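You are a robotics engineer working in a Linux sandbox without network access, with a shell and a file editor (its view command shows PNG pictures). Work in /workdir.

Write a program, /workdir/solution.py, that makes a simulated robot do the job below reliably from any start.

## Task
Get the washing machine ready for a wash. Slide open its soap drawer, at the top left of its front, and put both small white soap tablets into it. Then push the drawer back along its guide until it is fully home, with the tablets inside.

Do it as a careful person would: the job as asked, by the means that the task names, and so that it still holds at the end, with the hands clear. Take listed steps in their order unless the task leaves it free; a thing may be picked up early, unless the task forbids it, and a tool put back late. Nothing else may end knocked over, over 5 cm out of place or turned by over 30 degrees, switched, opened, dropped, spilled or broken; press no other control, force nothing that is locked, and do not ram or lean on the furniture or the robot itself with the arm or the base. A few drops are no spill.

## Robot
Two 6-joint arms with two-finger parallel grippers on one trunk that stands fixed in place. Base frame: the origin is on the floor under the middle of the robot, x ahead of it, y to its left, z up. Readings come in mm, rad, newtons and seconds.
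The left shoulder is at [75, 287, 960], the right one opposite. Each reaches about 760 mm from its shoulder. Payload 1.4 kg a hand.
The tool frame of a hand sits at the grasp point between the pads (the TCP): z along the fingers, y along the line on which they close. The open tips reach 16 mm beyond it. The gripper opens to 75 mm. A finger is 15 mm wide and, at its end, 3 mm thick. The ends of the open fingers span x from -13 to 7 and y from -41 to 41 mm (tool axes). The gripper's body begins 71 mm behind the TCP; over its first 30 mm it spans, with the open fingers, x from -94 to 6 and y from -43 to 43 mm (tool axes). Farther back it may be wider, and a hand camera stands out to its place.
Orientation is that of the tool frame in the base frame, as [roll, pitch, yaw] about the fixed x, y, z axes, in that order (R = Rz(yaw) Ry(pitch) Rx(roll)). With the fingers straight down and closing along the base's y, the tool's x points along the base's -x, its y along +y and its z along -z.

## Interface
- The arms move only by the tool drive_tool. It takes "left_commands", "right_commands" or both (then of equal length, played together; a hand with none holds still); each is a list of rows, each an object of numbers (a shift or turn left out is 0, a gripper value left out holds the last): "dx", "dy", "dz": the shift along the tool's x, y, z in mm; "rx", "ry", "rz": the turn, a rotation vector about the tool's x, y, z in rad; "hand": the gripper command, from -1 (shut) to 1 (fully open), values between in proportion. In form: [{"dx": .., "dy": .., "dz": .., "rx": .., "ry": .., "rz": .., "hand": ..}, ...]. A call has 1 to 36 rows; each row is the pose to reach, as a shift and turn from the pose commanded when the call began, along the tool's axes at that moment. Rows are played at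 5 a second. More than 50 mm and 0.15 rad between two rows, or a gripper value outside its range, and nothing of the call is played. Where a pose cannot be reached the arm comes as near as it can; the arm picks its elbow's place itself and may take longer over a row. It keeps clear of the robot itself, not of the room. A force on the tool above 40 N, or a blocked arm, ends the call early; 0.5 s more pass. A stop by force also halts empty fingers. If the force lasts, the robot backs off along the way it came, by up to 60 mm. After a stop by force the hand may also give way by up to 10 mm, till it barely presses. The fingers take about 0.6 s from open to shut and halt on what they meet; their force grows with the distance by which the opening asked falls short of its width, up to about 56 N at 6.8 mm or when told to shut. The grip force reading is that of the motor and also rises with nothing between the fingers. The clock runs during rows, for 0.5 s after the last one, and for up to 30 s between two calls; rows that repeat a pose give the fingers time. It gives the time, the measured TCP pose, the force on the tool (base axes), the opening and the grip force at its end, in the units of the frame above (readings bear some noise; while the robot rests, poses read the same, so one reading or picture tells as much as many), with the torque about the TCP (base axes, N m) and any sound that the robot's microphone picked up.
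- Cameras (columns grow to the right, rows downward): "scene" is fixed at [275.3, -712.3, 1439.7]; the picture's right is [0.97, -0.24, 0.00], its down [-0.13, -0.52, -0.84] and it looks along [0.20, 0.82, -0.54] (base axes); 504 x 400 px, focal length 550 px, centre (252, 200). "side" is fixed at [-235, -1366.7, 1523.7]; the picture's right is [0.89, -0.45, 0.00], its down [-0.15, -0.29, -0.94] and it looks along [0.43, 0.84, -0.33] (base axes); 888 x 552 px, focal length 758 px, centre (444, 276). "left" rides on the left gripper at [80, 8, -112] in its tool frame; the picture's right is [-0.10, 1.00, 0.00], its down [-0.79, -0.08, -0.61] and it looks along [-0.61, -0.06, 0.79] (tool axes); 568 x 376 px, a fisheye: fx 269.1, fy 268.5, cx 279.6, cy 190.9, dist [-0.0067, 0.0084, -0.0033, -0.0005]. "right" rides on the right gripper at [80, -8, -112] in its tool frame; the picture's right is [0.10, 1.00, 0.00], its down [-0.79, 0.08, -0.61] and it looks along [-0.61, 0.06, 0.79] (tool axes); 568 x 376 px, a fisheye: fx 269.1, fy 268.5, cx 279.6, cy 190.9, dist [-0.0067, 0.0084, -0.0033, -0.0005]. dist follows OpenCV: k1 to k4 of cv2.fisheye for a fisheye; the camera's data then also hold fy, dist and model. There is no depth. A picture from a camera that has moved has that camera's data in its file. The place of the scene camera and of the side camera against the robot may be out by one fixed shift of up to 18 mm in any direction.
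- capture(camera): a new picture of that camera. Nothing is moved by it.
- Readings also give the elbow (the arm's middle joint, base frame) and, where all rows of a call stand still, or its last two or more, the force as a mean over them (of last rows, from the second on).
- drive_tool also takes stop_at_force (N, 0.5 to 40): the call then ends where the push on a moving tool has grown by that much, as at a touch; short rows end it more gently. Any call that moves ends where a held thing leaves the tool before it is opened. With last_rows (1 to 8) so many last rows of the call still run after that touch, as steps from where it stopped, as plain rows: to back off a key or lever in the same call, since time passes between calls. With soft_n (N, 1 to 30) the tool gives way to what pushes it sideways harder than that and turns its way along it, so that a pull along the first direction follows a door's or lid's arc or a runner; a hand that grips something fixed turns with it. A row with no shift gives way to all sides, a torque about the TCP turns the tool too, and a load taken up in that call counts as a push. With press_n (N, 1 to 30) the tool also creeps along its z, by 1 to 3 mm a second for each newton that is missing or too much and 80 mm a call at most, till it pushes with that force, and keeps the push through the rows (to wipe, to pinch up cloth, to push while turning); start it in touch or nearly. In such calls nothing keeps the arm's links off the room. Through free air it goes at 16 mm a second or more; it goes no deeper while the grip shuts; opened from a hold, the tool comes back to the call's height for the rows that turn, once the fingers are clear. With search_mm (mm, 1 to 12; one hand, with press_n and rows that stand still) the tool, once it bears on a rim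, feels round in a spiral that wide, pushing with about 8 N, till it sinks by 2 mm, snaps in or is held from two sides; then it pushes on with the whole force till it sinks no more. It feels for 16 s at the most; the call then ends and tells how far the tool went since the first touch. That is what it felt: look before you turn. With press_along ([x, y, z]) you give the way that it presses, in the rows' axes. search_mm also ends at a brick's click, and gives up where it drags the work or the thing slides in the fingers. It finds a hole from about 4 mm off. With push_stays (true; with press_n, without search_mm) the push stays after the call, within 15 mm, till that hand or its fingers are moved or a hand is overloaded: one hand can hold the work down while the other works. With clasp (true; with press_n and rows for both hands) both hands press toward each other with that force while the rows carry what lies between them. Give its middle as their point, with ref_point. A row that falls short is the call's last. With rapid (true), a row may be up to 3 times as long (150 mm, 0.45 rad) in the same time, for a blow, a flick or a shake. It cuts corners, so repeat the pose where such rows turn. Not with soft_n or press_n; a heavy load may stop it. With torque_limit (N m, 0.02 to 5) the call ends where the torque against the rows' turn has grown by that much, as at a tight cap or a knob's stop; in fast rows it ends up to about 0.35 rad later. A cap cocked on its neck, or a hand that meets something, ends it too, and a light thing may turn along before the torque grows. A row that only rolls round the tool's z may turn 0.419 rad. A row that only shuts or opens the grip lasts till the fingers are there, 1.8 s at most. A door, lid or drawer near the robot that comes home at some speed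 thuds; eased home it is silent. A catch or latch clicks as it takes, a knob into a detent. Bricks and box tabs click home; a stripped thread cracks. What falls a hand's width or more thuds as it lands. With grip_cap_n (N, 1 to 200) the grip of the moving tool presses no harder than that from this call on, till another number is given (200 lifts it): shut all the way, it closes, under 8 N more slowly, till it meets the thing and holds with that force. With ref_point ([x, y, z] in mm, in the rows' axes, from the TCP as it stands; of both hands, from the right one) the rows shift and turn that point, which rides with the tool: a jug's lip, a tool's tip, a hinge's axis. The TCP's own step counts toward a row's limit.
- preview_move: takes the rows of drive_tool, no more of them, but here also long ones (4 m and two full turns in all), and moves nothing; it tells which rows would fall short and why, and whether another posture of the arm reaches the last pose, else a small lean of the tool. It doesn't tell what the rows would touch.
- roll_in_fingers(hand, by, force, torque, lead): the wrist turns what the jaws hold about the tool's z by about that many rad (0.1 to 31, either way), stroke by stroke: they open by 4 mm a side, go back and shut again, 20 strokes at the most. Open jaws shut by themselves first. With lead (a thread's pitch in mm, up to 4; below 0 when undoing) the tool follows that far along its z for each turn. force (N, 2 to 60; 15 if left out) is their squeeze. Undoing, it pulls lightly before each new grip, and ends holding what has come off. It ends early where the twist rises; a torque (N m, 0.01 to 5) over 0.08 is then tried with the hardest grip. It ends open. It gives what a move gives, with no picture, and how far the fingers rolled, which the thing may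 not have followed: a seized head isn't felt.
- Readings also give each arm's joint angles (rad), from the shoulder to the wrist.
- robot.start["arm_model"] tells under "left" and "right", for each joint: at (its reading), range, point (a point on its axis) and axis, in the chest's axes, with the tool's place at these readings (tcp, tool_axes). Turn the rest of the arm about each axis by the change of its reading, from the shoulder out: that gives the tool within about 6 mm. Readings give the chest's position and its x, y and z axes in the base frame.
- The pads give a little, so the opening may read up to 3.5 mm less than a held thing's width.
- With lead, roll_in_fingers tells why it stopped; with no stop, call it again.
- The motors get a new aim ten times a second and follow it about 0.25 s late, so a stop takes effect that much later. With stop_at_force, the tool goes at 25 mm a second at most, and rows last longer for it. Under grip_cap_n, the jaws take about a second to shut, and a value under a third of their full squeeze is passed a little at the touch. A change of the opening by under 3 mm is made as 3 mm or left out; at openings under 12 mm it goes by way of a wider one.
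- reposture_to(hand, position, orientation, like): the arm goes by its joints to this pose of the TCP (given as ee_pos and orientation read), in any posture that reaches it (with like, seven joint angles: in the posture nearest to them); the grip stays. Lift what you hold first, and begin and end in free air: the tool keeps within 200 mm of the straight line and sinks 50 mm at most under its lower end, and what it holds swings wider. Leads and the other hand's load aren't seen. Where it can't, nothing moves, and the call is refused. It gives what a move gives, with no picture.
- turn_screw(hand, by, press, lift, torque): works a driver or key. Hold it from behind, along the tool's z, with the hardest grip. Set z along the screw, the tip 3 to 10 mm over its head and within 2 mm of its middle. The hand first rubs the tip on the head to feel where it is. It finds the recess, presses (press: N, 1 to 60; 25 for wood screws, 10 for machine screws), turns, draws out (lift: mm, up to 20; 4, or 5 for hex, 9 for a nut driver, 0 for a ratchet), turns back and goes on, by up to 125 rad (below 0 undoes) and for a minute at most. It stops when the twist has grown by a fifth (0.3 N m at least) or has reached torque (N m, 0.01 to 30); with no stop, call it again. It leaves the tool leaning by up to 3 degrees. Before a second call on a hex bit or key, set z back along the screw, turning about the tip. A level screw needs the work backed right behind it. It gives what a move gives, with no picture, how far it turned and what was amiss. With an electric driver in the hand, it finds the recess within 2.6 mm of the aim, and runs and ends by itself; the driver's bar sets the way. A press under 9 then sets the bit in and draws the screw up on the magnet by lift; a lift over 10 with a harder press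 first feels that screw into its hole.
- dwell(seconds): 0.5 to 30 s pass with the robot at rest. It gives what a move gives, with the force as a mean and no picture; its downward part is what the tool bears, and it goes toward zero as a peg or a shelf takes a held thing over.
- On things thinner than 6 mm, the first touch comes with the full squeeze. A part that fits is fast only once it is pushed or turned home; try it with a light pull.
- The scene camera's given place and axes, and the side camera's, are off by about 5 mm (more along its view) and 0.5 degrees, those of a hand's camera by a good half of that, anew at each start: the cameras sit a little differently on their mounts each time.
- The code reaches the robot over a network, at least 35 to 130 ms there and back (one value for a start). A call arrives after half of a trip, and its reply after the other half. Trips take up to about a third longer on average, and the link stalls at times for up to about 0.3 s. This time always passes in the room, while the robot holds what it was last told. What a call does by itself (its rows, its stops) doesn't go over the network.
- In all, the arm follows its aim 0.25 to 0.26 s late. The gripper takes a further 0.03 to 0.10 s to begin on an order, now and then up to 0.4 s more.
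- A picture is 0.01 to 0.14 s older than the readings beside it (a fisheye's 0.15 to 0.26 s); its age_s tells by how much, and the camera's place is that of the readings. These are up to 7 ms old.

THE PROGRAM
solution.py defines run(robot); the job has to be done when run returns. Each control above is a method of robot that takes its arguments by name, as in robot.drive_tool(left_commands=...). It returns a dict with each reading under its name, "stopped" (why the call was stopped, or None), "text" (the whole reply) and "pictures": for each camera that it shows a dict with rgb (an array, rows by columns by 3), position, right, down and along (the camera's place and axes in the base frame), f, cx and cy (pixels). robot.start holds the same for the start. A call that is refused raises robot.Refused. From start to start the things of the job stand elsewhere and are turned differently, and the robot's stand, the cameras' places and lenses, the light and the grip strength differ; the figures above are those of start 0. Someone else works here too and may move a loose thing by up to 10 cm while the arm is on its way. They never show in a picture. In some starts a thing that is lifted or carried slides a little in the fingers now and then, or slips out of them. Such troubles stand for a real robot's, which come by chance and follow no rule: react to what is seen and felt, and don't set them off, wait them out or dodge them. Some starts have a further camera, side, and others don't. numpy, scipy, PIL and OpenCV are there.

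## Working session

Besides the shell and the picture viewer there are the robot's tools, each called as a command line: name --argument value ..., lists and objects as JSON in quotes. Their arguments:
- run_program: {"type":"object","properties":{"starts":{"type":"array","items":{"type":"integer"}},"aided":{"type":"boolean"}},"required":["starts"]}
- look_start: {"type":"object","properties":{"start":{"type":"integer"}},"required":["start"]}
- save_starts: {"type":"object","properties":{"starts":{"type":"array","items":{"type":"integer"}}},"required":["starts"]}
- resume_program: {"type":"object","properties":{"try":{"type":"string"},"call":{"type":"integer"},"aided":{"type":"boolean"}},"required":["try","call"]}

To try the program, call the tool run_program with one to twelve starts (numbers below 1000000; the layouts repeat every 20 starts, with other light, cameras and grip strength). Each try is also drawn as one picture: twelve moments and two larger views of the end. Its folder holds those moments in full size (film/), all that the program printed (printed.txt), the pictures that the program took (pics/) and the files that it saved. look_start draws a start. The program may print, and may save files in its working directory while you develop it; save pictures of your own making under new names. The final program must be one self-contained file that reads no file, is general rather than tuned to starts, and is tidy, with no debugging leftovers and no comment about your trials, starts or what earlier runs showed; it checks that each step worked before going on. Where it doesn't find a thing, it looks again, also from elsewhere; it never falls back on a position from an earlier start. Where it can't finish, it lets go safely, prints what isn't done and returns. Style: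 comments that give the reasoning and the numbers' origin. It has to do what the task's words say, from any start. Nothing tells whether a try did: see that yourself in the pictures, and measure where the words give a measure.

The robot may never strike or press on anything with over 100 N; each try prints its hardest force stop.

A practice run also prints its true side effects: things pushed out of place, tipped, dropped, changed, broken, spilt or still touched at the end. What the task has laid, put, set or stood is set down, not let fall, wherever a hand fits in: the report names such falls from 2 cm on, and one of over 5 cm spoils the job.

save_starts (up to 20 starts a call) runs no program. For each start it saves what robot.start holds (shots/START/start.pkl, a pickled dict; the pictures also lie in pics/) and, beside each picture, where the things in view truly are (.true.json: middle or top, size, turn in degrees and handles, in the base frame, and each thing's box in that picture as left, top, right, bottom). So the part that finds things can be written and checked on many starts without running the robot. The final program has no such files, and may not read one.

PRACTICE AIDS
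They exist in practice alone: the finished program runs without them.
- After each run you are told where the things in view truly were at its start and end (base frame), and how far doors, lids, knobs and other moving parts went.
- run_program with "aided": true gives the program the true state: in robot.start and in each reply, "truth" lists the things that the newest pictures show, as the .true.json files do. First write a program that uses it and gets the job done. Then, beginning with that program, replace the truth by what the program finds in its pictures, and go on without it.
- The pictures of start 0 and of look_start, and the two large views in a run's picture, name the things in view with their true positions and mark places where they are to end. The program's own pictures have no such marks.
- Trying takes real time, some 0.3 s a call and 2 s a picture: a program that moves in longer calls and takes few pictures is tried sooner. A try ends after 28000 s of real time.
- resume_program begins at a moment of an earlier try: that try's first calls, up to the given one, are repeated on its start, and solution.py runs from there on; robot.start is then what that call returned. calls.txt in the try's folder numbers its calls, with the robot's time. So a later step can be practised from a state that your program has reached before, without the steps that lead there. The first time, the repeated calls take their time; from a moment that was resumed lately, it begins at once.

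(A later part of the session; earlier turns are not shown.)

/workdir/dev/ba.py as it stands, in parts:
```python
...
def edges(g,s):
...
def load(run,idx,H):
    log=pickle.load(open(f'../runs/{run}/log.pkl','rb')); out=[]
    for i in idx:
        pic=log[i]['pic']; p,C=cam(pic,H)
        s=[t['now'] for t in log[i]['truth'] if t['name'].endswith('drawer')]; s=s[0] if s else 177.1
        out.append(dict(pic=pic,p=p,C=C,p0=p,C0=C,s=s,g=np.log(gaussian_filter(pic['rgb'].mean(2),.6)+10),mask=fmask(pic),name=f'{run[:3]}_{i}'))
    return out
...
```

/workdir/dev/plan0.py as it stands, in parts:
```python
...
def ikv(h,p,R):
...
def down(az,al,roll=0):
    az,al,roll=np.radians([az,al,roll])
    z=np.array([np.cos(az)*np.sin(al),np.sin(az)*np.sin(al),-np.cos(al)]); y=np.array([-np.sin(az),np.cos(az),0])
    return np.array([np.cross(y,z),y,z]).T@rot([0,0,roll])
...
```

View /workdir/pics/v.png

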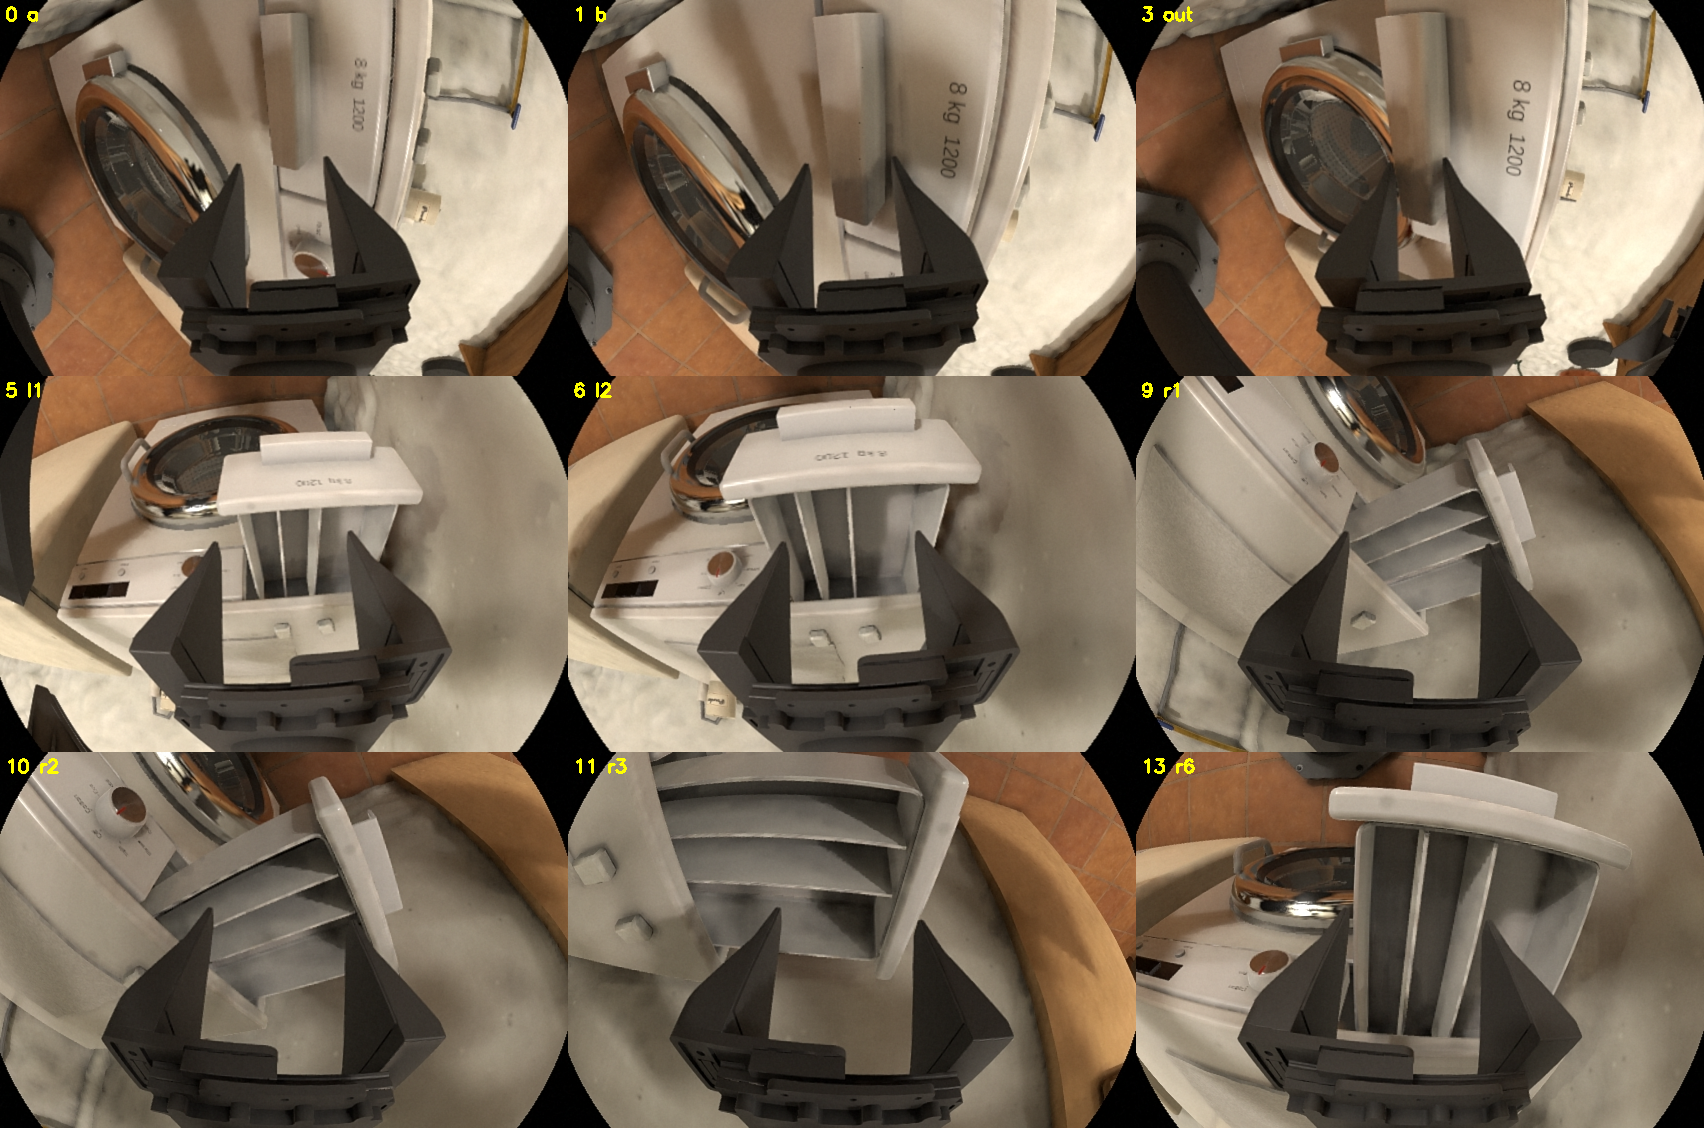

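```bash
cd /workdir/dev; cat > p1.py <<'E'
"""Put two soap tablets into the drawer of a washing machine and push it home.

The left hand pinches the drawer's handle, draws it out and keeps hold of it,
the right hand brings the tablets, and the left hand pushes the drawer home.

The arms are soft and their readings are off by millimetres and degrees, which
is as much as a tablet is high. So before each close approach the hand's own
camera is matched against a line drawing of the machine, and all plans are made
in the machine's frame: origin on the floor under the front of the shut
drawer's handle, u to the right, d into the machine, z up. Lengths are in mm.
"""
import cv2
import numpy as np
from scipy.ndimage import map_coordinates
from scipy.spatial.transform import Rotation

DEG = np.pi / 180


class Trouble(Exception):
    """A step failed in a way that its own retries could not mend."""


# ------------------------------------------------------------------ geometry
# Poses are 4 x 4 matrices. All helpers also take stacks of them.

def pose(position, axes):
    position, axes = np.asarray(position, float), np.asarray(axes, float)
    result = np.zeros(np.broadcast_shapes(position.shape[:-1], axes.shape[:-2]) + (4, 4))
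    result[..., :3, :3], result[..., :3, 3], result[..., 3, 3] = axes, position, 1
    return result


def turned(vector):
    return Rotation.from_rotvec(vector).as_matrix()


def yawed(angle):
    return turned(np.multiply.outer(angle, [0, 0, 1]))


def nudge(step):
    """The pose for a shift (first three numbers) and a rotation vector (last three)."""
    return pose(step[..., :3], turned(step[..., 3:6]))


def step_between(start, end):
    """The shift and rotation vector that lead from one pose to another, in its axes."""
    relative = np.linalg.inv(start) @ end
    return np.r_[relative[:3, 3], Rotation.from_matrix(relative[:3, :3]).as_rotvec()]


def placed(where, points):
    """Points (n x 3) given in a pose's own frame, in the frame around it."""
    return np.asarray(points) @ np.swapaxes(where[..., :3, :3], -1, -2) + where[..., None, :3, 3]


def shifted(where, shift):
    return pose(where[..., :3, 3] + shift, where[..., :3, :3])


def aimed(heading, tilt, roll=0.0):
    """Tool axes: fingers tilted from straight down toward a heading, the camera
    under them, and then rolled about their own length."""
    return yawed(heading) @ turned(np.multiply.outer(np.pi - tilt, [0, 1, 0])) @ yawed(roll)


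def along_line(corners, spacing):
    """Evenly spread points on a polyline, with its direction at each."""
    corners = np.asarray(corners, float)
    points, directions = [], []
    for a, b in zip(corners[:-1], corners[1:]):
        length = np.linalg.norm(b - a)
        count = max(1, round(length / spacing))
        points.append(a + np.outer((np.arange(count) + 0.5) / count, b - a))
        directions.append(np.tile((b - a) / length, (count, 1)))
    return np.vstack(points), np.vstack(directions)


def evolve(score, population, rounds, keep=60):
    """The fittest rows of a population, best first, after some rounds of breeding.

    Children differ from a parent by the difference of two others, so the search
    narrows by itself and needs no step sizes."""
    random = np.random.default_rng(0)
    for _ in range(rounds):
        best = population[np.argsort(-score(population))[:keep]]
        a, b, c = best[random.integers(keep, size=(3, 12 * keep))]
        population = np.vstack([best, a + random.uniform(0.1, 0.8, (len(a), 1)) * (b - c)])
    return population[np.argsort(-score(population))[:keep]]


# --------------------------------------------------------------- the machine
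# Its sizes were measured from pictures of it; only its place is unknown.

TOP, FRONT, LEFT, RIGHT = 850.0, 24.0, -105.4, 483.3
TRAVEL = 200.0
TRAY_FLOOR, TRAY_RIM, TRAY_FRONT = 741.0, 813.7, 46.4
TRAY_WALLS = (-79.4, 6.2, 49.6, 90.4)       # the wide compartment is the first
PANEL = (-101.4, 107.6, 732.3, 821.7)       # the drawer's front: left, right, bottom, top
PANEL_BACK = 44.0
HANDLE = (-57.3, 62.5, 742.8, 766.3)
HANDLE_FRONT = -1.1
DISPLAY = (313.3, 456.7, 782.2, 810.6)
DISPLAY_FRONT = 20.9
DIAL, DIAL_RADIUS = (185.0, 1.8, 776.0), 20.2
SEAMS = (727.1, 827.9, 109.9)               # round the control strip: lower, upper, upright
TABLET = np.array([36.0, 24.0, 14.0])

# How a line shows: any change of brightness, the border of something dark
# (drawn anticlockwise as seen), a thin dark line, a thin bright line.
STEP, BORDER, GROOVE, RIDGE = range(4)


class Drawing:
    """Points on lines, each with the line's direction, its kind, and whether it
    rides with the drawer."""

    def __init__(self, lines, spacing):
        parts = [along_line(corners, spacing) for corners, _, _ in lines]
        counts = [len(points) for points, _ in parts]
        self.points = np.vstack([points for points, _ in parts])
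        self.directions = np.vstack([directions for _, directions in parts])
        self.kinds = np.repeat([kind for _, kind, _ in lines], counts)
        self.rides = np.repeat([rides for _, _, rides in lines], counts)

    def keep(self, chosen):
        for name in ("points", "directions", "kinds", "rides"):
            setattr(self, name, getattr(self, name)[chosen])
        return self

    def at(self, opening):
        return self.points - np.multiply.outer(np.multiply.outer(opening, self.rides), [0, 1, 0])


def upright_rectangle(sides, depth):
    left, right, bottom, top = sides
    return [(left, depth, bottom), (right, depth, bottom), (right, depth, top),
            (left, depth, top), (left, depth, bottom)]


def machine_drawing(opening, with_handle):
    """The lines of the machine that show in any light."""
    lower, upper, upright = SEAMS
    shut = opening < 30
    seam_start = (LEFT if shut else upright) + 8
    angles = np.linspace(0, 2 * np.pi, 17)
    dial = DIAL + DIAL_RADIUS * np.c_[np.cos(angles), 0 * angles, np.sin(angles)]
    fixed = [([(seam_start, FRONT, z), (RIGHT - 8, FRONT, z)], GROOVE) for z in (lower, upper)]
    fixed += [([(u, FRONT + 2, 560), (u, FRONT + 2, 720)], STEP) for u in (LEFT, RIGHT)]
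    fixed += [(upright_rectangle(DISPLAY, DISPLAY_FRONT), BORDER), (dial, BORDER),
              ([(LEFT, FRONT + 10, TOP - 2), (LEFT, FRONT + 250, TOP - 2)], STEP)]
    riding = []
    if with_handle:
        left, right, _, top = HANDLE
        riding += [(upright_rectangle(HANDLE, HANDLE_FRONT), STEP),
                   ([(left, HANDLE_FRONT, top), (left, FRONT, top),
                     (right, FRONT, top), (right, HANDLE_FRONT, top)], STEP)]
    if shut:
        fixed.append(([(upright, FRONT, lower + 5), (upright, FRONT, upper - 5)], GROOVE))
    else:
        left, right, bottom, top = PANEL
        fixed.append(([(LEFT + 10, FRONT + 1, upper + 2), (upright - 10, FRONT + 1, upper + 2)], STEP))
        riding += [([(u, TRAY_FRONT + 6, TRAY_RIM), (u, TRAY_FRONT + 170, TRAY_RIM)], RIDGE)
                   for u in TRAY_WALLS]
        riding += [([(u, FRONT + 2, bottom + 5), (u, FRONT + 2, top - 5)], STEP) for u in (left, right)]
        riding += [([(left + 5, PANEL_BACK, top), (right - 5, PANEL_BACK, top)], STEP),
                   ([(left + 5, FRONT, bottom), (right - 5, FRONT, bottom)], STEP)]
    return Drawing([line + (0,) for line in fixed] + [line + (1,) for line in riding], 7)


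def in_sight(eye, points, opening):
    """Which points no part of the machine hides. The parts are drawn a little
    small, so that they do not hide their own edges."""
    back = PANEL_BACK - opening
    parts = [((LEFT + 2, FRONT + 3, 0), (RIGHT - 1, 620, TOP - 4)),
             ((PANEL[0] + 1, FRONT + 2.5 - opening, PANEL[2] + 1), (PANEL[1] - 1, back - 1, PANEL[3] - 1)),
             ((HANDLE[0] + 1, HANDLE_FRONT + 1 - opening, HANDLE[2] + 1),
              (HANDLE[1] - 1, FRONT - 1 - opening, HANDLE[3] - 1)),
             (np.add(DIAL, (-20, 2, -20)), np.add(DIAL, (20, FRONT, 20)))]
    parts += [((u - 1, back, TRAY_FLOOR), (u + 1, FRONT + 5, TRAY_RIM - 3)) for u in TRAY_WALLS]
    parts.append(((TRAY_WALLS[0], back, TRAY_FLOOR - 4), (TRAY_WALLS[-1], FRONT + 5, TRAY_FLOOR - 1)))
    rays = points - eye + 1e-9
    seen = np.ones(points.shape[:-1], bool)
    for low, high in parts:
        a, b = (low - eye) / rays, (high - eye) / rays
        enter, leave = np.minimum(a, b).max(-1), np.maximum(a, b).min(-1)
        seen &= (enter > leave) | (enter > 1) | (leave < 0)
    return seen


# ------------------------------------------------------------------ pictures

# One finger as its camera sees it (tool axes, y from the pad outward), measured
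# on the gripper: down its back to the tip, and up the inner edge.
FINGER_OUTLINE = np.array([(7, 23.4, -50.9), (7, 7.5, -12.7), (7, 2.7, 14), (7, 0, 14),
                           (-5.2, 0, 14), (-22.7, 0, -9), (-40.4, 0, -37)])


def both_fingers(points, gap):
    one = np.asarray(points, float) + [0, gap / 2, 0]
    return one, one * [1, -1, 1]


class View:
    """A picture from a hand's camera, with the means to match lines in it."""

    HEADINGS = 16

    def __init__(self, picture):
        self.picture = picture
        self.rgb = np.asarray(picture["rgb"], np.float32)
        # In log brightness a contrast is the same in dim and in bright light.
        self.grey = np.log(cv2.GaussianBlur(self.rgb.mean(2), (0, 0), 0.6) + 10)
        rows, columns = np.indices(self.grey.shape)
        # The lens is black from a little over one radian off its axis.
        self.free = np.hypot(columns - picture["cx"], rows - picture["cy"]) < 1.03 * picture["f"]
        self.free[:4] = self.free[-4:] = self.free[:, :4] = self.free[:, -4:] = False

    def project(self, camera, points):
        """Pixels of points for a camera at that pose (OpenCV's fisheye model)."""
        x, y, z = np.moveaxis((points - camera[..., None, :3, 3]) @ camera[..., :3, :3], -1, 0)
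        radius = np.hypot(x, y) + 1e-9
        angle = np.minimum(np.arctan2(radius, z), 1.5)
        scale = angle * np.polyval([*self.picture["dist"][::-1], 1], angle * angle) / radius
        return np.stack([self.picture["cx"] + self.picture["f"] * scale * x,
                         self.picture["cy"] + self.picture["fy"] * scale * y], -1)

    def normals(self, camera, points, directions):
        run = self.project(camera, points + 0.1 * directions) - self.project(camera, points)
        run /= np.linalg.norm(run, axis=-1, keepdims=True) + 1e-9
        return np.stack([-run[..., 1], run[..., 0]], -1)

    def index(self, pixels):
        rows, columns = self.grey.shape
        return (np.clip(pixels[..., 1] + 0.5, 0, rows - 1).astype(int),
                np.clip(pixels[..., 0] + 0.5, 0, columns - 1).astype(int))

    def heading(self, normals):
        angle = np.arctan2(normals[..., 1], normals[..., 0])
        return np.round(angle * self.HEADINGS / (2 * np.pi)).astype(int) % self.HEADINGS

    def hide_hand(self, mount, gap):
        """Leave out what the fingers, and the gripper's body behind them, cover."""
        covered = np.zeros(self.grey.shape, np.uint8)
        outline = np.vstack([FINGER_OUTLINE, [(-75, 0, -47), (-96, 0, -64), (7, 25, -64)]])
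        for finger in both_fingers(outline, gap):
            pixels = self.project(mount, along_line(np.vstack([finger, finger[:1]]), 3)[0])
            cv2.fillPoly(covered, [np.int32(pixels)], 1)
        body = self.project(mount, np.array([(-96, -70, -55), (-96, 70, -55.0)]))
        covered[int(body[:, 1].min()):] = 1
        self.free &= cv2.dilate(covered, np.ones((11, 11))) == 0

    def line_maps(self, reach, half):
        """For each kind of line and each heading of its normal: how clearly such
        a line passes within reach of a pixel, from 0 to 1 (0.5 at contrast half)."""
        smooth = cv2.GaussianBlur(self.grey, (0, 0), 0.9)
        gy, gx = np.gradient(smooth)
        (gxy, gxx), gyy = np.gradient(gx), np.gradient(gy, axis=0)
        maps = np.zeros((4, self.HEADINGS) + smooth.shape, np.float32)
        disc = cv2.getStructuringElement(cv2.MORPH_ELLIPSE, (2 * reach + 1,) * 2)
        for k in range(self.HEADINGS):
            angle = 2 * np.pi * k / self.HEADINGS
            c, s = np.float32(np.cos(angle)), np.float32(np.sin(angle))
            rise, sideways = c * gx + s * gy, np.abs(c * gy - s * gx)
            bend = 3 * (c * c * gxx + 2 * c * s * gxy + s * s * gyy)
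            for kind, contrast in ((BORDER, rise - sideways), (GROOVE, bend - np.abs(rise) - sideways),
                                   (RIDGE, -bend - np.abs(rise) - sideways)):
                contrast = np.maximum(3 * contrast, 0) * self.free
                near = cv2.dilate(contrast / (contrast + half), disc)
                maps[kind, k] = cv2.GaussianBlur(near, (0, 0), 0.5 + reach / 2)
        maps[STEP] = np.maximum(maps[BORDER], np.roll(maps[BORDER], self.HEADINGS // 2, 0))
        return maps

    def nearest_lines(self, pixels, normals, kinds, reach):
        """How far along its normal each point's line really lies, and its contrast."""
        offsets = np.arange(-reach - 2, reach + 2.01, 0.25)
        runs = normals[:, None, None, ::-1] * [1, -1] * np.arange(-2, 3)[:, None]
        grid = pixels[:, None, None] + offsets[:, None, None] * normals[:, None, None] + runs
        profile = map_coordinates(self.grey, [grid[..., 1], grid[..., 0]], order=1, mode="nearest").mean(2)
        before, middle, after = profile[:, :-16], profile[:, 8:-8], profile[:, 16:]
        rise = profile[:, 12:-4] - profile[:, 4:-12]
        contrast = np.choose(kinds[:, None], [np.abs(rise), rise, np.minimum(before, after) - middle,
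                                              middle - np.maximum(before, after)])
        best = contrast.argmax(1)
        inside = (best > 0) & (best < contrast.shape[1] - 1)
        return offsets[8:-8][best], np.maximum(contrast.max(1), 0) * inside

    def fit(self, scene, drawing, guess, mean, covariance, reaches, clear=0.12):
        """Adjust some unknowns till a drawing lies on the picture's lines.

        scene(unknowns) gives the camera's pose and the drawing's points; mean and
        covariance say what is known beforehand. Returns the unknowns, their new
        covariance and, for each point, how well a line bears it out (0 to 1)."""
        unknowns, prior = np.array(guess, float), np.linalg.inv(covariance)
        probes = 1e-3 * np.sqrt(np.diag(covariance))
        for reach in reaches:
            camera, points = scene(unknowns)
            pixels, normals = self.project(camera, points), self.normals(camera, points, drawing.directions)
            offsets, contrast = self.nearest_lines(pixels, normals, drawing.kinds, reach)
            trust = np.minimum(contrast / clear, 1) * self.free[self.index(pixels)]
            moved = self.project(*scene(unknowns + np.diag(probes))) - pixels
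            slopes = (moved * normals).sum(-1).T / probes
            change, misfit = np.zeros(len(unknowns)), offsets
            for _ in range(6):
                support = trust / (1 + (3 * misfit / reach) ** 2)
                # Neighbouring points err alike, so each counts as good to half the reach only.
                weighted = slopes.T * support / (reach / 2) ** 2
                information = weighted @ slopes + prior
                change = np.linalg.solve(information, weighted @ offsets + prior @ (mean - unknowns))
                misfit = offsets - slopes @ change
            unknowns += change
        return unknowns, np.linalg.inv(information), support


def find_mount(view, nominal, gap):
    """The camera's pose on its gripper. The given one is off by about 2.5 mm and
    0.3 degrees; the dark fingers in the picture tell the rest."""
    one, other = both_fingers(FINGER_OUTLINE, gap)
    drawing = Drawing([(one, BORDER, 0), (other[::-1], BORDER, 0)], 3.5)
    spread = np.diag(np.square([3, 3, 3, 0.3 * DEG, 0.3 * DEG, 0.3 * DEG]))
    error, _, support = view.fit(lambda e: (nominal @ nudge(e), drawing.points), drawing,
                                 np.zeros(6), np.zeros(6), spread, (14, 10, 6, 4, 3, 2))
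    return nominal @ nudge(error), support.mean()


class Belief:
    """Where one hand stands to the machine, kept up as by a Kalman filter.

    The state is the machine's place and yaw in the arm's readings (0-3), the
    shift and turn of the true tool from the read one (4-9), and how far the
    drawer is out (10)."""

    # The readings are off by some mm and 2 to 6 degrees, all axes together.
    FRESH = np.array([25, 25, 4, 6 * DEG, 6, 6, 6, 2.5 * DEG, 2.5 * DEG, 2.5 * DEG, 2])

    def __init__(self, state, spread):
        self.state, self.covariance = np.array(state, float), np.diag(np.square(spread))

    @staticmethod
    def machine(state):
        return pose(state[..., :3], yawed(state[..., 3]))

    @classmethod
    def true_tool(cls, state, reading):
        """The tool's pose in the machine's frame when the arm reads this pose."""
        return np.linalg.inv(cls.machine(state)) @ reading @ nudge(state[..., 4:10])

    def reading_for(self, tool):
        return self.machine(self.state) @ tool @ np.linalg.inv(nudge(self.state[4:10]))

    def loosen(self, step):
        """The arm's error changes with its posture: the more, the farther it went."""
        way = np.linalg.norm(step[:3]) / 200 + np.linalg.norm(step[3:])
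        self.covariance[4:10, 4:10] += np.diag(np.repeat([1.5 + 2 * way, (0.4 + 0.7 * way) * DEG], 3) ** 2)

    def set_opening(self, opening, spread):
        self.state[10], self.covariance[10], self.covariance[:, 10] = opening, 0, 0
        self.covariance[10, 10] = spread ** 2

    def update(self, view, reading, mount, with_handle, guesses=None):
        """Match the machine's drawing to a picture. Returns the share of its points
        that lie on lines there; the belief changes only if that is convincing."""
        drawing = machine_drawing(self.state[10], with_handle)

        def scene(state):
            return self.true_tool(state, reading) @ mount, drawing.at(state[..., 10])

        def surprise(states):
            off = states - self.state
            return (off @ np.linalg.inv(self.covariance) * off).sum(-1) / 2

        camera, points = scene(self.state)
        drawing.keep(in_sight(camera[:3, 3], points, self.state[10])
                     & view.free[view.index(view.project(camera, points))])
        if len(drawing.points) < 40:
            return 0.0
        headings = view.heading(view.normals(*scene(self.state), drawing.directions))
        if guesses is None:
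            guesses = np.random.default_rng(0).multivariate_normal(self.state, self.covariance, 6000)
        # Blurred maps first: the drawing may start some 30 pixels off its lines.
        for reach in (4, 1):
            maps = view.line_maps(reach, 0.1)

            def score(states):
                where = view.index(view.project(*scene(states)))
                return maps[(drawing.kinds, headings) + where].sum(-1) - surprise(states) / 2

            guesses = evolve(score, guesses, 3)
        fits = [view.fit(scene, drawing, guess, self.state, self.covariance, (5, 4, 3, 2.5, 2.5))
                for guess in guesses[:24:4]]
        state, covariance, support = max(fits, key=lambda fit: fit[2].sum() - surprise(fit[0]) / 2)
        self.debug = (drawing, scene(state), support, state, surprise(state))
        if support.mean() > MATCH:
            self.state, self.covariance = state, covariance
        return support.mean()


MATCH = 0.3


def find_machine(view, reading, mount):
    """A first belief from the two dark marks on the white control strip, the
    display and the copper dial; None if the machine's lines do not bear it out."""
    display = [(u, DISPLAY_FRONT, np.mean(DISPLAY[2:])) for u in np.linspace(*DISPLAY[:2], 7)[1:-1]]
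    dial = np.add(DIAL, [(0, 0, 0), (10, 0, 0), (-10, 0, 0), (0, 0, 8), (0, 0, -8)])
    by_display = [(u, FRONT, z) for u, z in ((245, 795), (285, 795), (370, 750), (410, 750), (350, 840), (420, 840))]
    by_dial = [(u, FRONT, z) for u, z in ((125, 776), (245, 776), (185, 840), (185, 715), (50, 795), (-50, 795))]
    marks = np.vstack([display, dial, by_display, by_dial])
    # Copper is dark in the blue channel.
    blue = np.log(cv2.GaussianBlur(view.rgb[..., 2], (0, 0), 2) + 10)

    def score(states):
        where = view.index(view.project(Belief.true_tool(states, reading) @ mount, marks))
        shade, hidden = blue[where], ~view.free[where]
        dark, light = np.where(hidden, 6, shade)[:, :10], np.where(hidden, 3, shade)[:, 10:]
        strip = light.mean(1) - light.std(1)
        return (np.minimum(strip - dark[:, :5].mean(1), 1.2) + np.minimum(strip - dark[:, 5:].mean(1), 0.8)
                + 0.5 * strip - 0.02 * np.square(states[:, 4:] / Belief.FRESH[4:]).sum(1))

    # Anywhere within the arms' reach, its front more or less toward the robot.
    random = np.random.default_rng(0)
    states = random.normal(0, Belief.FRESH, (150000, 11))
    states[:, [0, 1, 3]] = random.uniform([400, -350, -160 * DEG], [850, 250, -70 * DEG], (len(states), 3))
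    states = evolve(score, states, 4, keep=150)
    belief = Belief(np.r_[states[0, :4], np.zeros(7)], Belief.FRESH * np.r_[2, 2, 1, 2, np.ones(7)])
    start = belief.state.copy()
    belief.state = states[0]
    guesses = states[random.integers(40, size=6000)] + random.normal(0, Belief.FRESH / 4, (6000, 11))
    quality = belief.update(view, reading, mount, True, guesses)
    return belief if quality > MATCH else None
E
cat > tools.py <<'E'
import numpy as np, cv2, pickle, sys, time
np.set_printoptions(precision=1,suppress=True,linewidth=200)
def reading_of(S,l,h): return S.pose(l[h+'_ee_pos'],S.Rotation.from_euler('xyz',l[h+'_orientation']).as_matrix())
def nominal_of(S,pic,rd):
    C=np.array([pic['right'],pic['down'],pic['along']]).T
    return np.linalg.inv(rd)@S.pose(pic['position'],S.Rotation.from_matrix(C).as_matrix())
def overlay(view,cam,pts,sup,sc=1.5,txt=''):
    v=view.picture['rgb'][:,:,::-1].copy(); v[~view.free]=v[~view.free]//2+np.uint8([40,0,0])
    v=cv2.resize(v,None,fx=sc,fy=sc,interpolation=cv2.INTER_CUBIC)
    for q,s in zip(view.project(cam,pts),sup): cv2.circle(v,tuple(((q+.5)*sc-.5).round().astype(int).tolist()),1,(0,255,0) if s>.4 else (0,0,255),-1)
    cv2.putText(v,txt,(5,18),0,.55,(0,255,255),2)
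    return v
def sheet(ims,nc,name='/workdir/pics/v.png'):
    ims=list(ims)
    while len(ims)%nc: ims.append(ims[0]*0)
    cv2.imwrite(name,np.vstack([np.hstack(ims[r:r+nc]) for r in range(0,len(ims),nc)]))
E
cat > t4.py <<'E'
from tools import *
import p1 as S
print(S.aimed(0.,0.), S.aimed(0.3,0.5,0.2)); 
from plan0 import down; print(down(*np.degrees([.3,.5,.2])))
for i in (0,5,12):
    s=pickle.load(open(f'../shots/{i}/start.pkl','rb'))
    for h in('left','right'):
        rd=reading_of(S,s,h); v=S.View(s['pictures'][h]); nom=nominal_of(S,s['pictures'][h],rd)
        m,q=S.find_mount(v,nom,s[h+'_finger_gap']); print(i,h,S.step_between(nom,m)*[1,1,1,57,57,57],'%.2f'%q)
        if i==12: globals()['M'+h]=m
log=pickle.load(open('../runs/002_start12/log.pkl','rb'))
ims=[]
for i in range(5):
    e=log[i]; h=e['cam']; 
    if h not in('left','right'): continue
    rd=reading_of(S,e['last'],h); v=S.View(e['pic']); m=globals()['M'+h]; v.hide_hand(m,e['last'][h+'_finger_gap'])
    t=time.time(); S.MATCH=0.0; b=S.find_machine(v,rd,m); dr,(cam,pts),sup,st,su=b.debug
    print(i,h,e['tag'],rd[:3,3],st*[1,1,1,57.3,1,1,1,57.3,57.3,57.3,1],'%.2f %.1f'%(sup.mean(),su),len(sup),'%.1fs'%(time.time()-t))
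    ims.append(overlay(v,cam,pts,sup))
sheet(ims[:4],2)
E
python3 t4.py
```

```text
[[-1.  0.  0.]
 [ 0.  1.  0.]
 [-0.  0. -1.]] [[-0.9 -0.1  0.5]
 [-0.1  1.   0.1]
 [-0.5  0.1 -0.9]]
[[-0.9 -0.1  0.5]
 [-0.1  1.   0.1]
 [-0.5  0.1 -0.9]]
0 left [ 0.3 -2.1 -6.9  0.1 -0.1  0.1] 0.87
0 right [ 1.6 -1.3  4.9  0.2  0.1  0.1] 0.88
5 left [ 1.1 -4.6  2.2  0.1  0.   0.1] 0.84
5 right [1.4 0.7 0.2 0.1 0.2 0.3] 0.81
12 left [-1.4 -0.7 -5.4  0.1 -0.   0.1] 0.89
12 right [-0.3 -3.5  2.6 -0.   0.2  0.1] 0.82
0 left a [355.2  40.4 947.9] [ 563.3  -72.7   -6.  -135.2    2.4   -0.4    2.5   -1.5   -1.9   -1.2   -0.8] 0.77 2.0 381 1.0s
1 left b [390.7   6.7 882.1] [ 367.9   59.6    5.1 -107.8   -4.3    7.6    6.4   -4.     0.5   -0.2    1.7] 0.17 1.7 300 0.7s
2 left c [431.2 -33.1 832.5] [ 382.4   46.     3.8 -109.6   -5.4   -1.5   -2.8   -4.3   -0.6   -0.2    0.5] 0.17 0.8 260 0.7s
3 left d [390.9   4.1 832.4] [ 563.8  -82.3   -3.5 -137.8    0.3    3.1   -1.5   -1.3   -1.4   -0.8    1. ] 0.70 1.1 319 0.8sTraceback (most recent call last):
  File "/workdir/dev/t4.py", line 17, in <module>
    t=time.time(); S.MATCH=0.0; b=S.find_machine(v,rd,m); dr,(cam,pts),sup,st,su=b.debug
                                                                                 ^^^^^^^
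AttributeError: 'NoneType' object has no attribute 'debug'
```

View /workdir/pics/v.png

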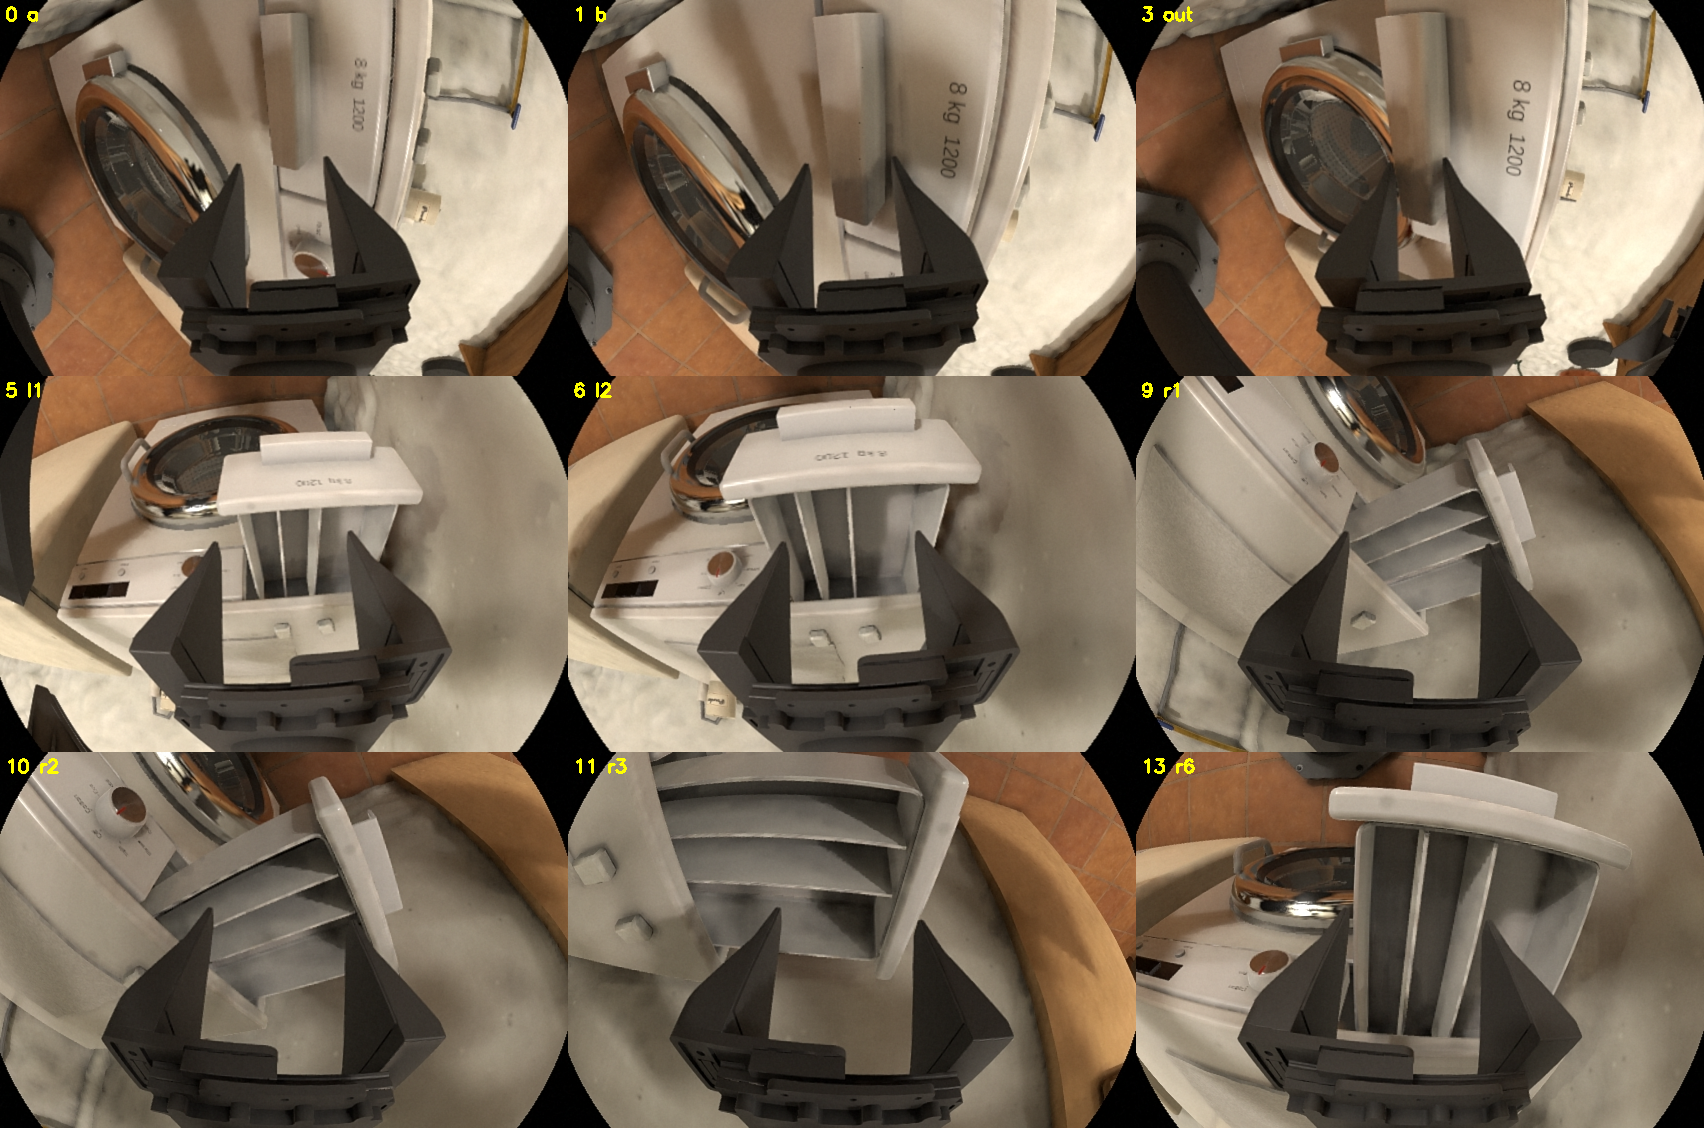

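```bash
cd /workdir/dev; cat > t5.py <<'E'
from tools import *
import p1 as S
from plan0 import ikv
D=S.DEG
def slack(T):
    q,d=ikv('left',T[...,:3,3],T[...,:3,:3])
    return np.minimum.reduce([513-d,100*(1.52-abs(q[...,3])),100*(1.53-abs(q[...,4])),100*(2.06-abs(q[...,5])),100*(3.05-q[...,2])])
for H in ([701,-79],[666,-44],[666,-114],[631,-79],[595,-44],[595,-115],[560,-79]):
    M=S.pose([*H,0],S.yawed(-135*D))
    for roll in (90,-90):
      out=[]
      for hd in (60,75,90,100,110,120,130):
        best=None
        for pit in range(0,45,1):
            for u in (-30,0,20,40):
                R=S.aimed(hd*D,(90-pit)*D,roll*D); tip=np.array([u,16,754.])
                T=np.array([M@S.pose(tip-R[:,2]*16-[0,s,0],R) for s in (0,100,200)])
                m=slack(T).min()
                if m>4 and (best is None or (pit==best[0] and m>best[2])): best=(pit,u,int(m))
        out.append(f'{hd}:{best}')
      print(H,roll,' '.join(out).replace(', ',','))
E
python3 t5.py; python3 - <<'E'
import pickle,cv2,numpy as np
l=pickle.load(open('/workdir/runs/004_start12/log.pkl','rb'))
a=[cv2.resize(l[i]['pic']['rgb'][y:y+h,x:x+w,::-1],(560,560),interpolation=cv2.INTER_CUBIC) for i,x,y,w,h in((1,190,90,180,180),(3,190,90,180,180),(10,290,30,150,150))]
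cv2.imwrite('/workdir/pics/v.png',np.hstack(a))
E
```

```text
[701, -79] 90 60:None 75:(9,40,6) 90:(10,0,4) 100:(11,40,4) 110:None 120:None 130:None
[701, -79] -90 60:None 75:None 90:None 100:(10,40,4) 110:(10,20,4) 120:(10,0,4) 130:(10,40,4)
[666, -44] 90 60:(4,0,5) 75:(8,-30,5) 90:(13,-30,4) 100:(15,-30,6) 110:(14,-30,4) 120:(12,-30,4) 130:None
[666, -44] -90 60:None 75:(10,40,4) 90:(6,-30,5) 100:(10,-30,5) 110:(13,-30,5) 120:(15,-30,6) 130:(15,-30,6)
[666, -114] 90 60:None 75:(9,0,4) 90:(11,-30,6) 100:(11,-30,4) 110:None 120:None 130:None
[666, -114] -90 60:None 75:None 90:(10,40,4) 100:(10,0,5) 110:(10,-30,4) 120:(11,-30,5) 130:(10,40,5)
[631, -79] 90 60:(5,-30,4) 75:(12,-30,5) 90:(16,-30,4) 100:(17,-30,5) 110:(16,40,5) 120:(12,40,4) 130:None
[631, -79] -90 60:None 75:(6,0,4) 90:(10,-30,4) 100:(14,-30,5) 110:(16,-30,4) 120:(17,-30,5) 130:(16,40,6)
[595, -44] 90 60:(7,-30,6) 75:(16,-30,6) 90:(22,-30,6) 100:(23,-30,6) 110:(22,40,5) 120:(18,40,5) 130:(13,40,6)
[595, -44] -90 60:(4,20,6) 75:(7,-30,6) 90:(15,-30,7) 100:(19,-30,6) 110:(22,-30,6) 120:(23,-30,6) 130:(22,40,7)
[595, -115] 90 60:(9,-30,6) 75:(16,-30,6) 90:(19,-30,6) 100:(18,40,4) 110:(15,40,6) 120:(10,40,4) 130:None
[595, -115] -90 60:None 75:(7,-30,4) 90:(14,-30,5) 100:(17,-30,4) 110:(19,-30,6) 120:(18,40,5) 130:(14,40,5)
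[560, -79] 90 60:(12,-30,8) 75:(20,-30,4) 90:(24,-30,4) 100:(24,40,5) 110:(20,40,4) 120:(15,40,4) 130:(10,40,6)
[560, -79] -90 60:(4,-30,6) 75:(11,-30,5) 90:(19,-30,6) 100:(22,-30,4) 110:(24,-30,4) 120:(24,40,6) 130:(19,40,4)
```

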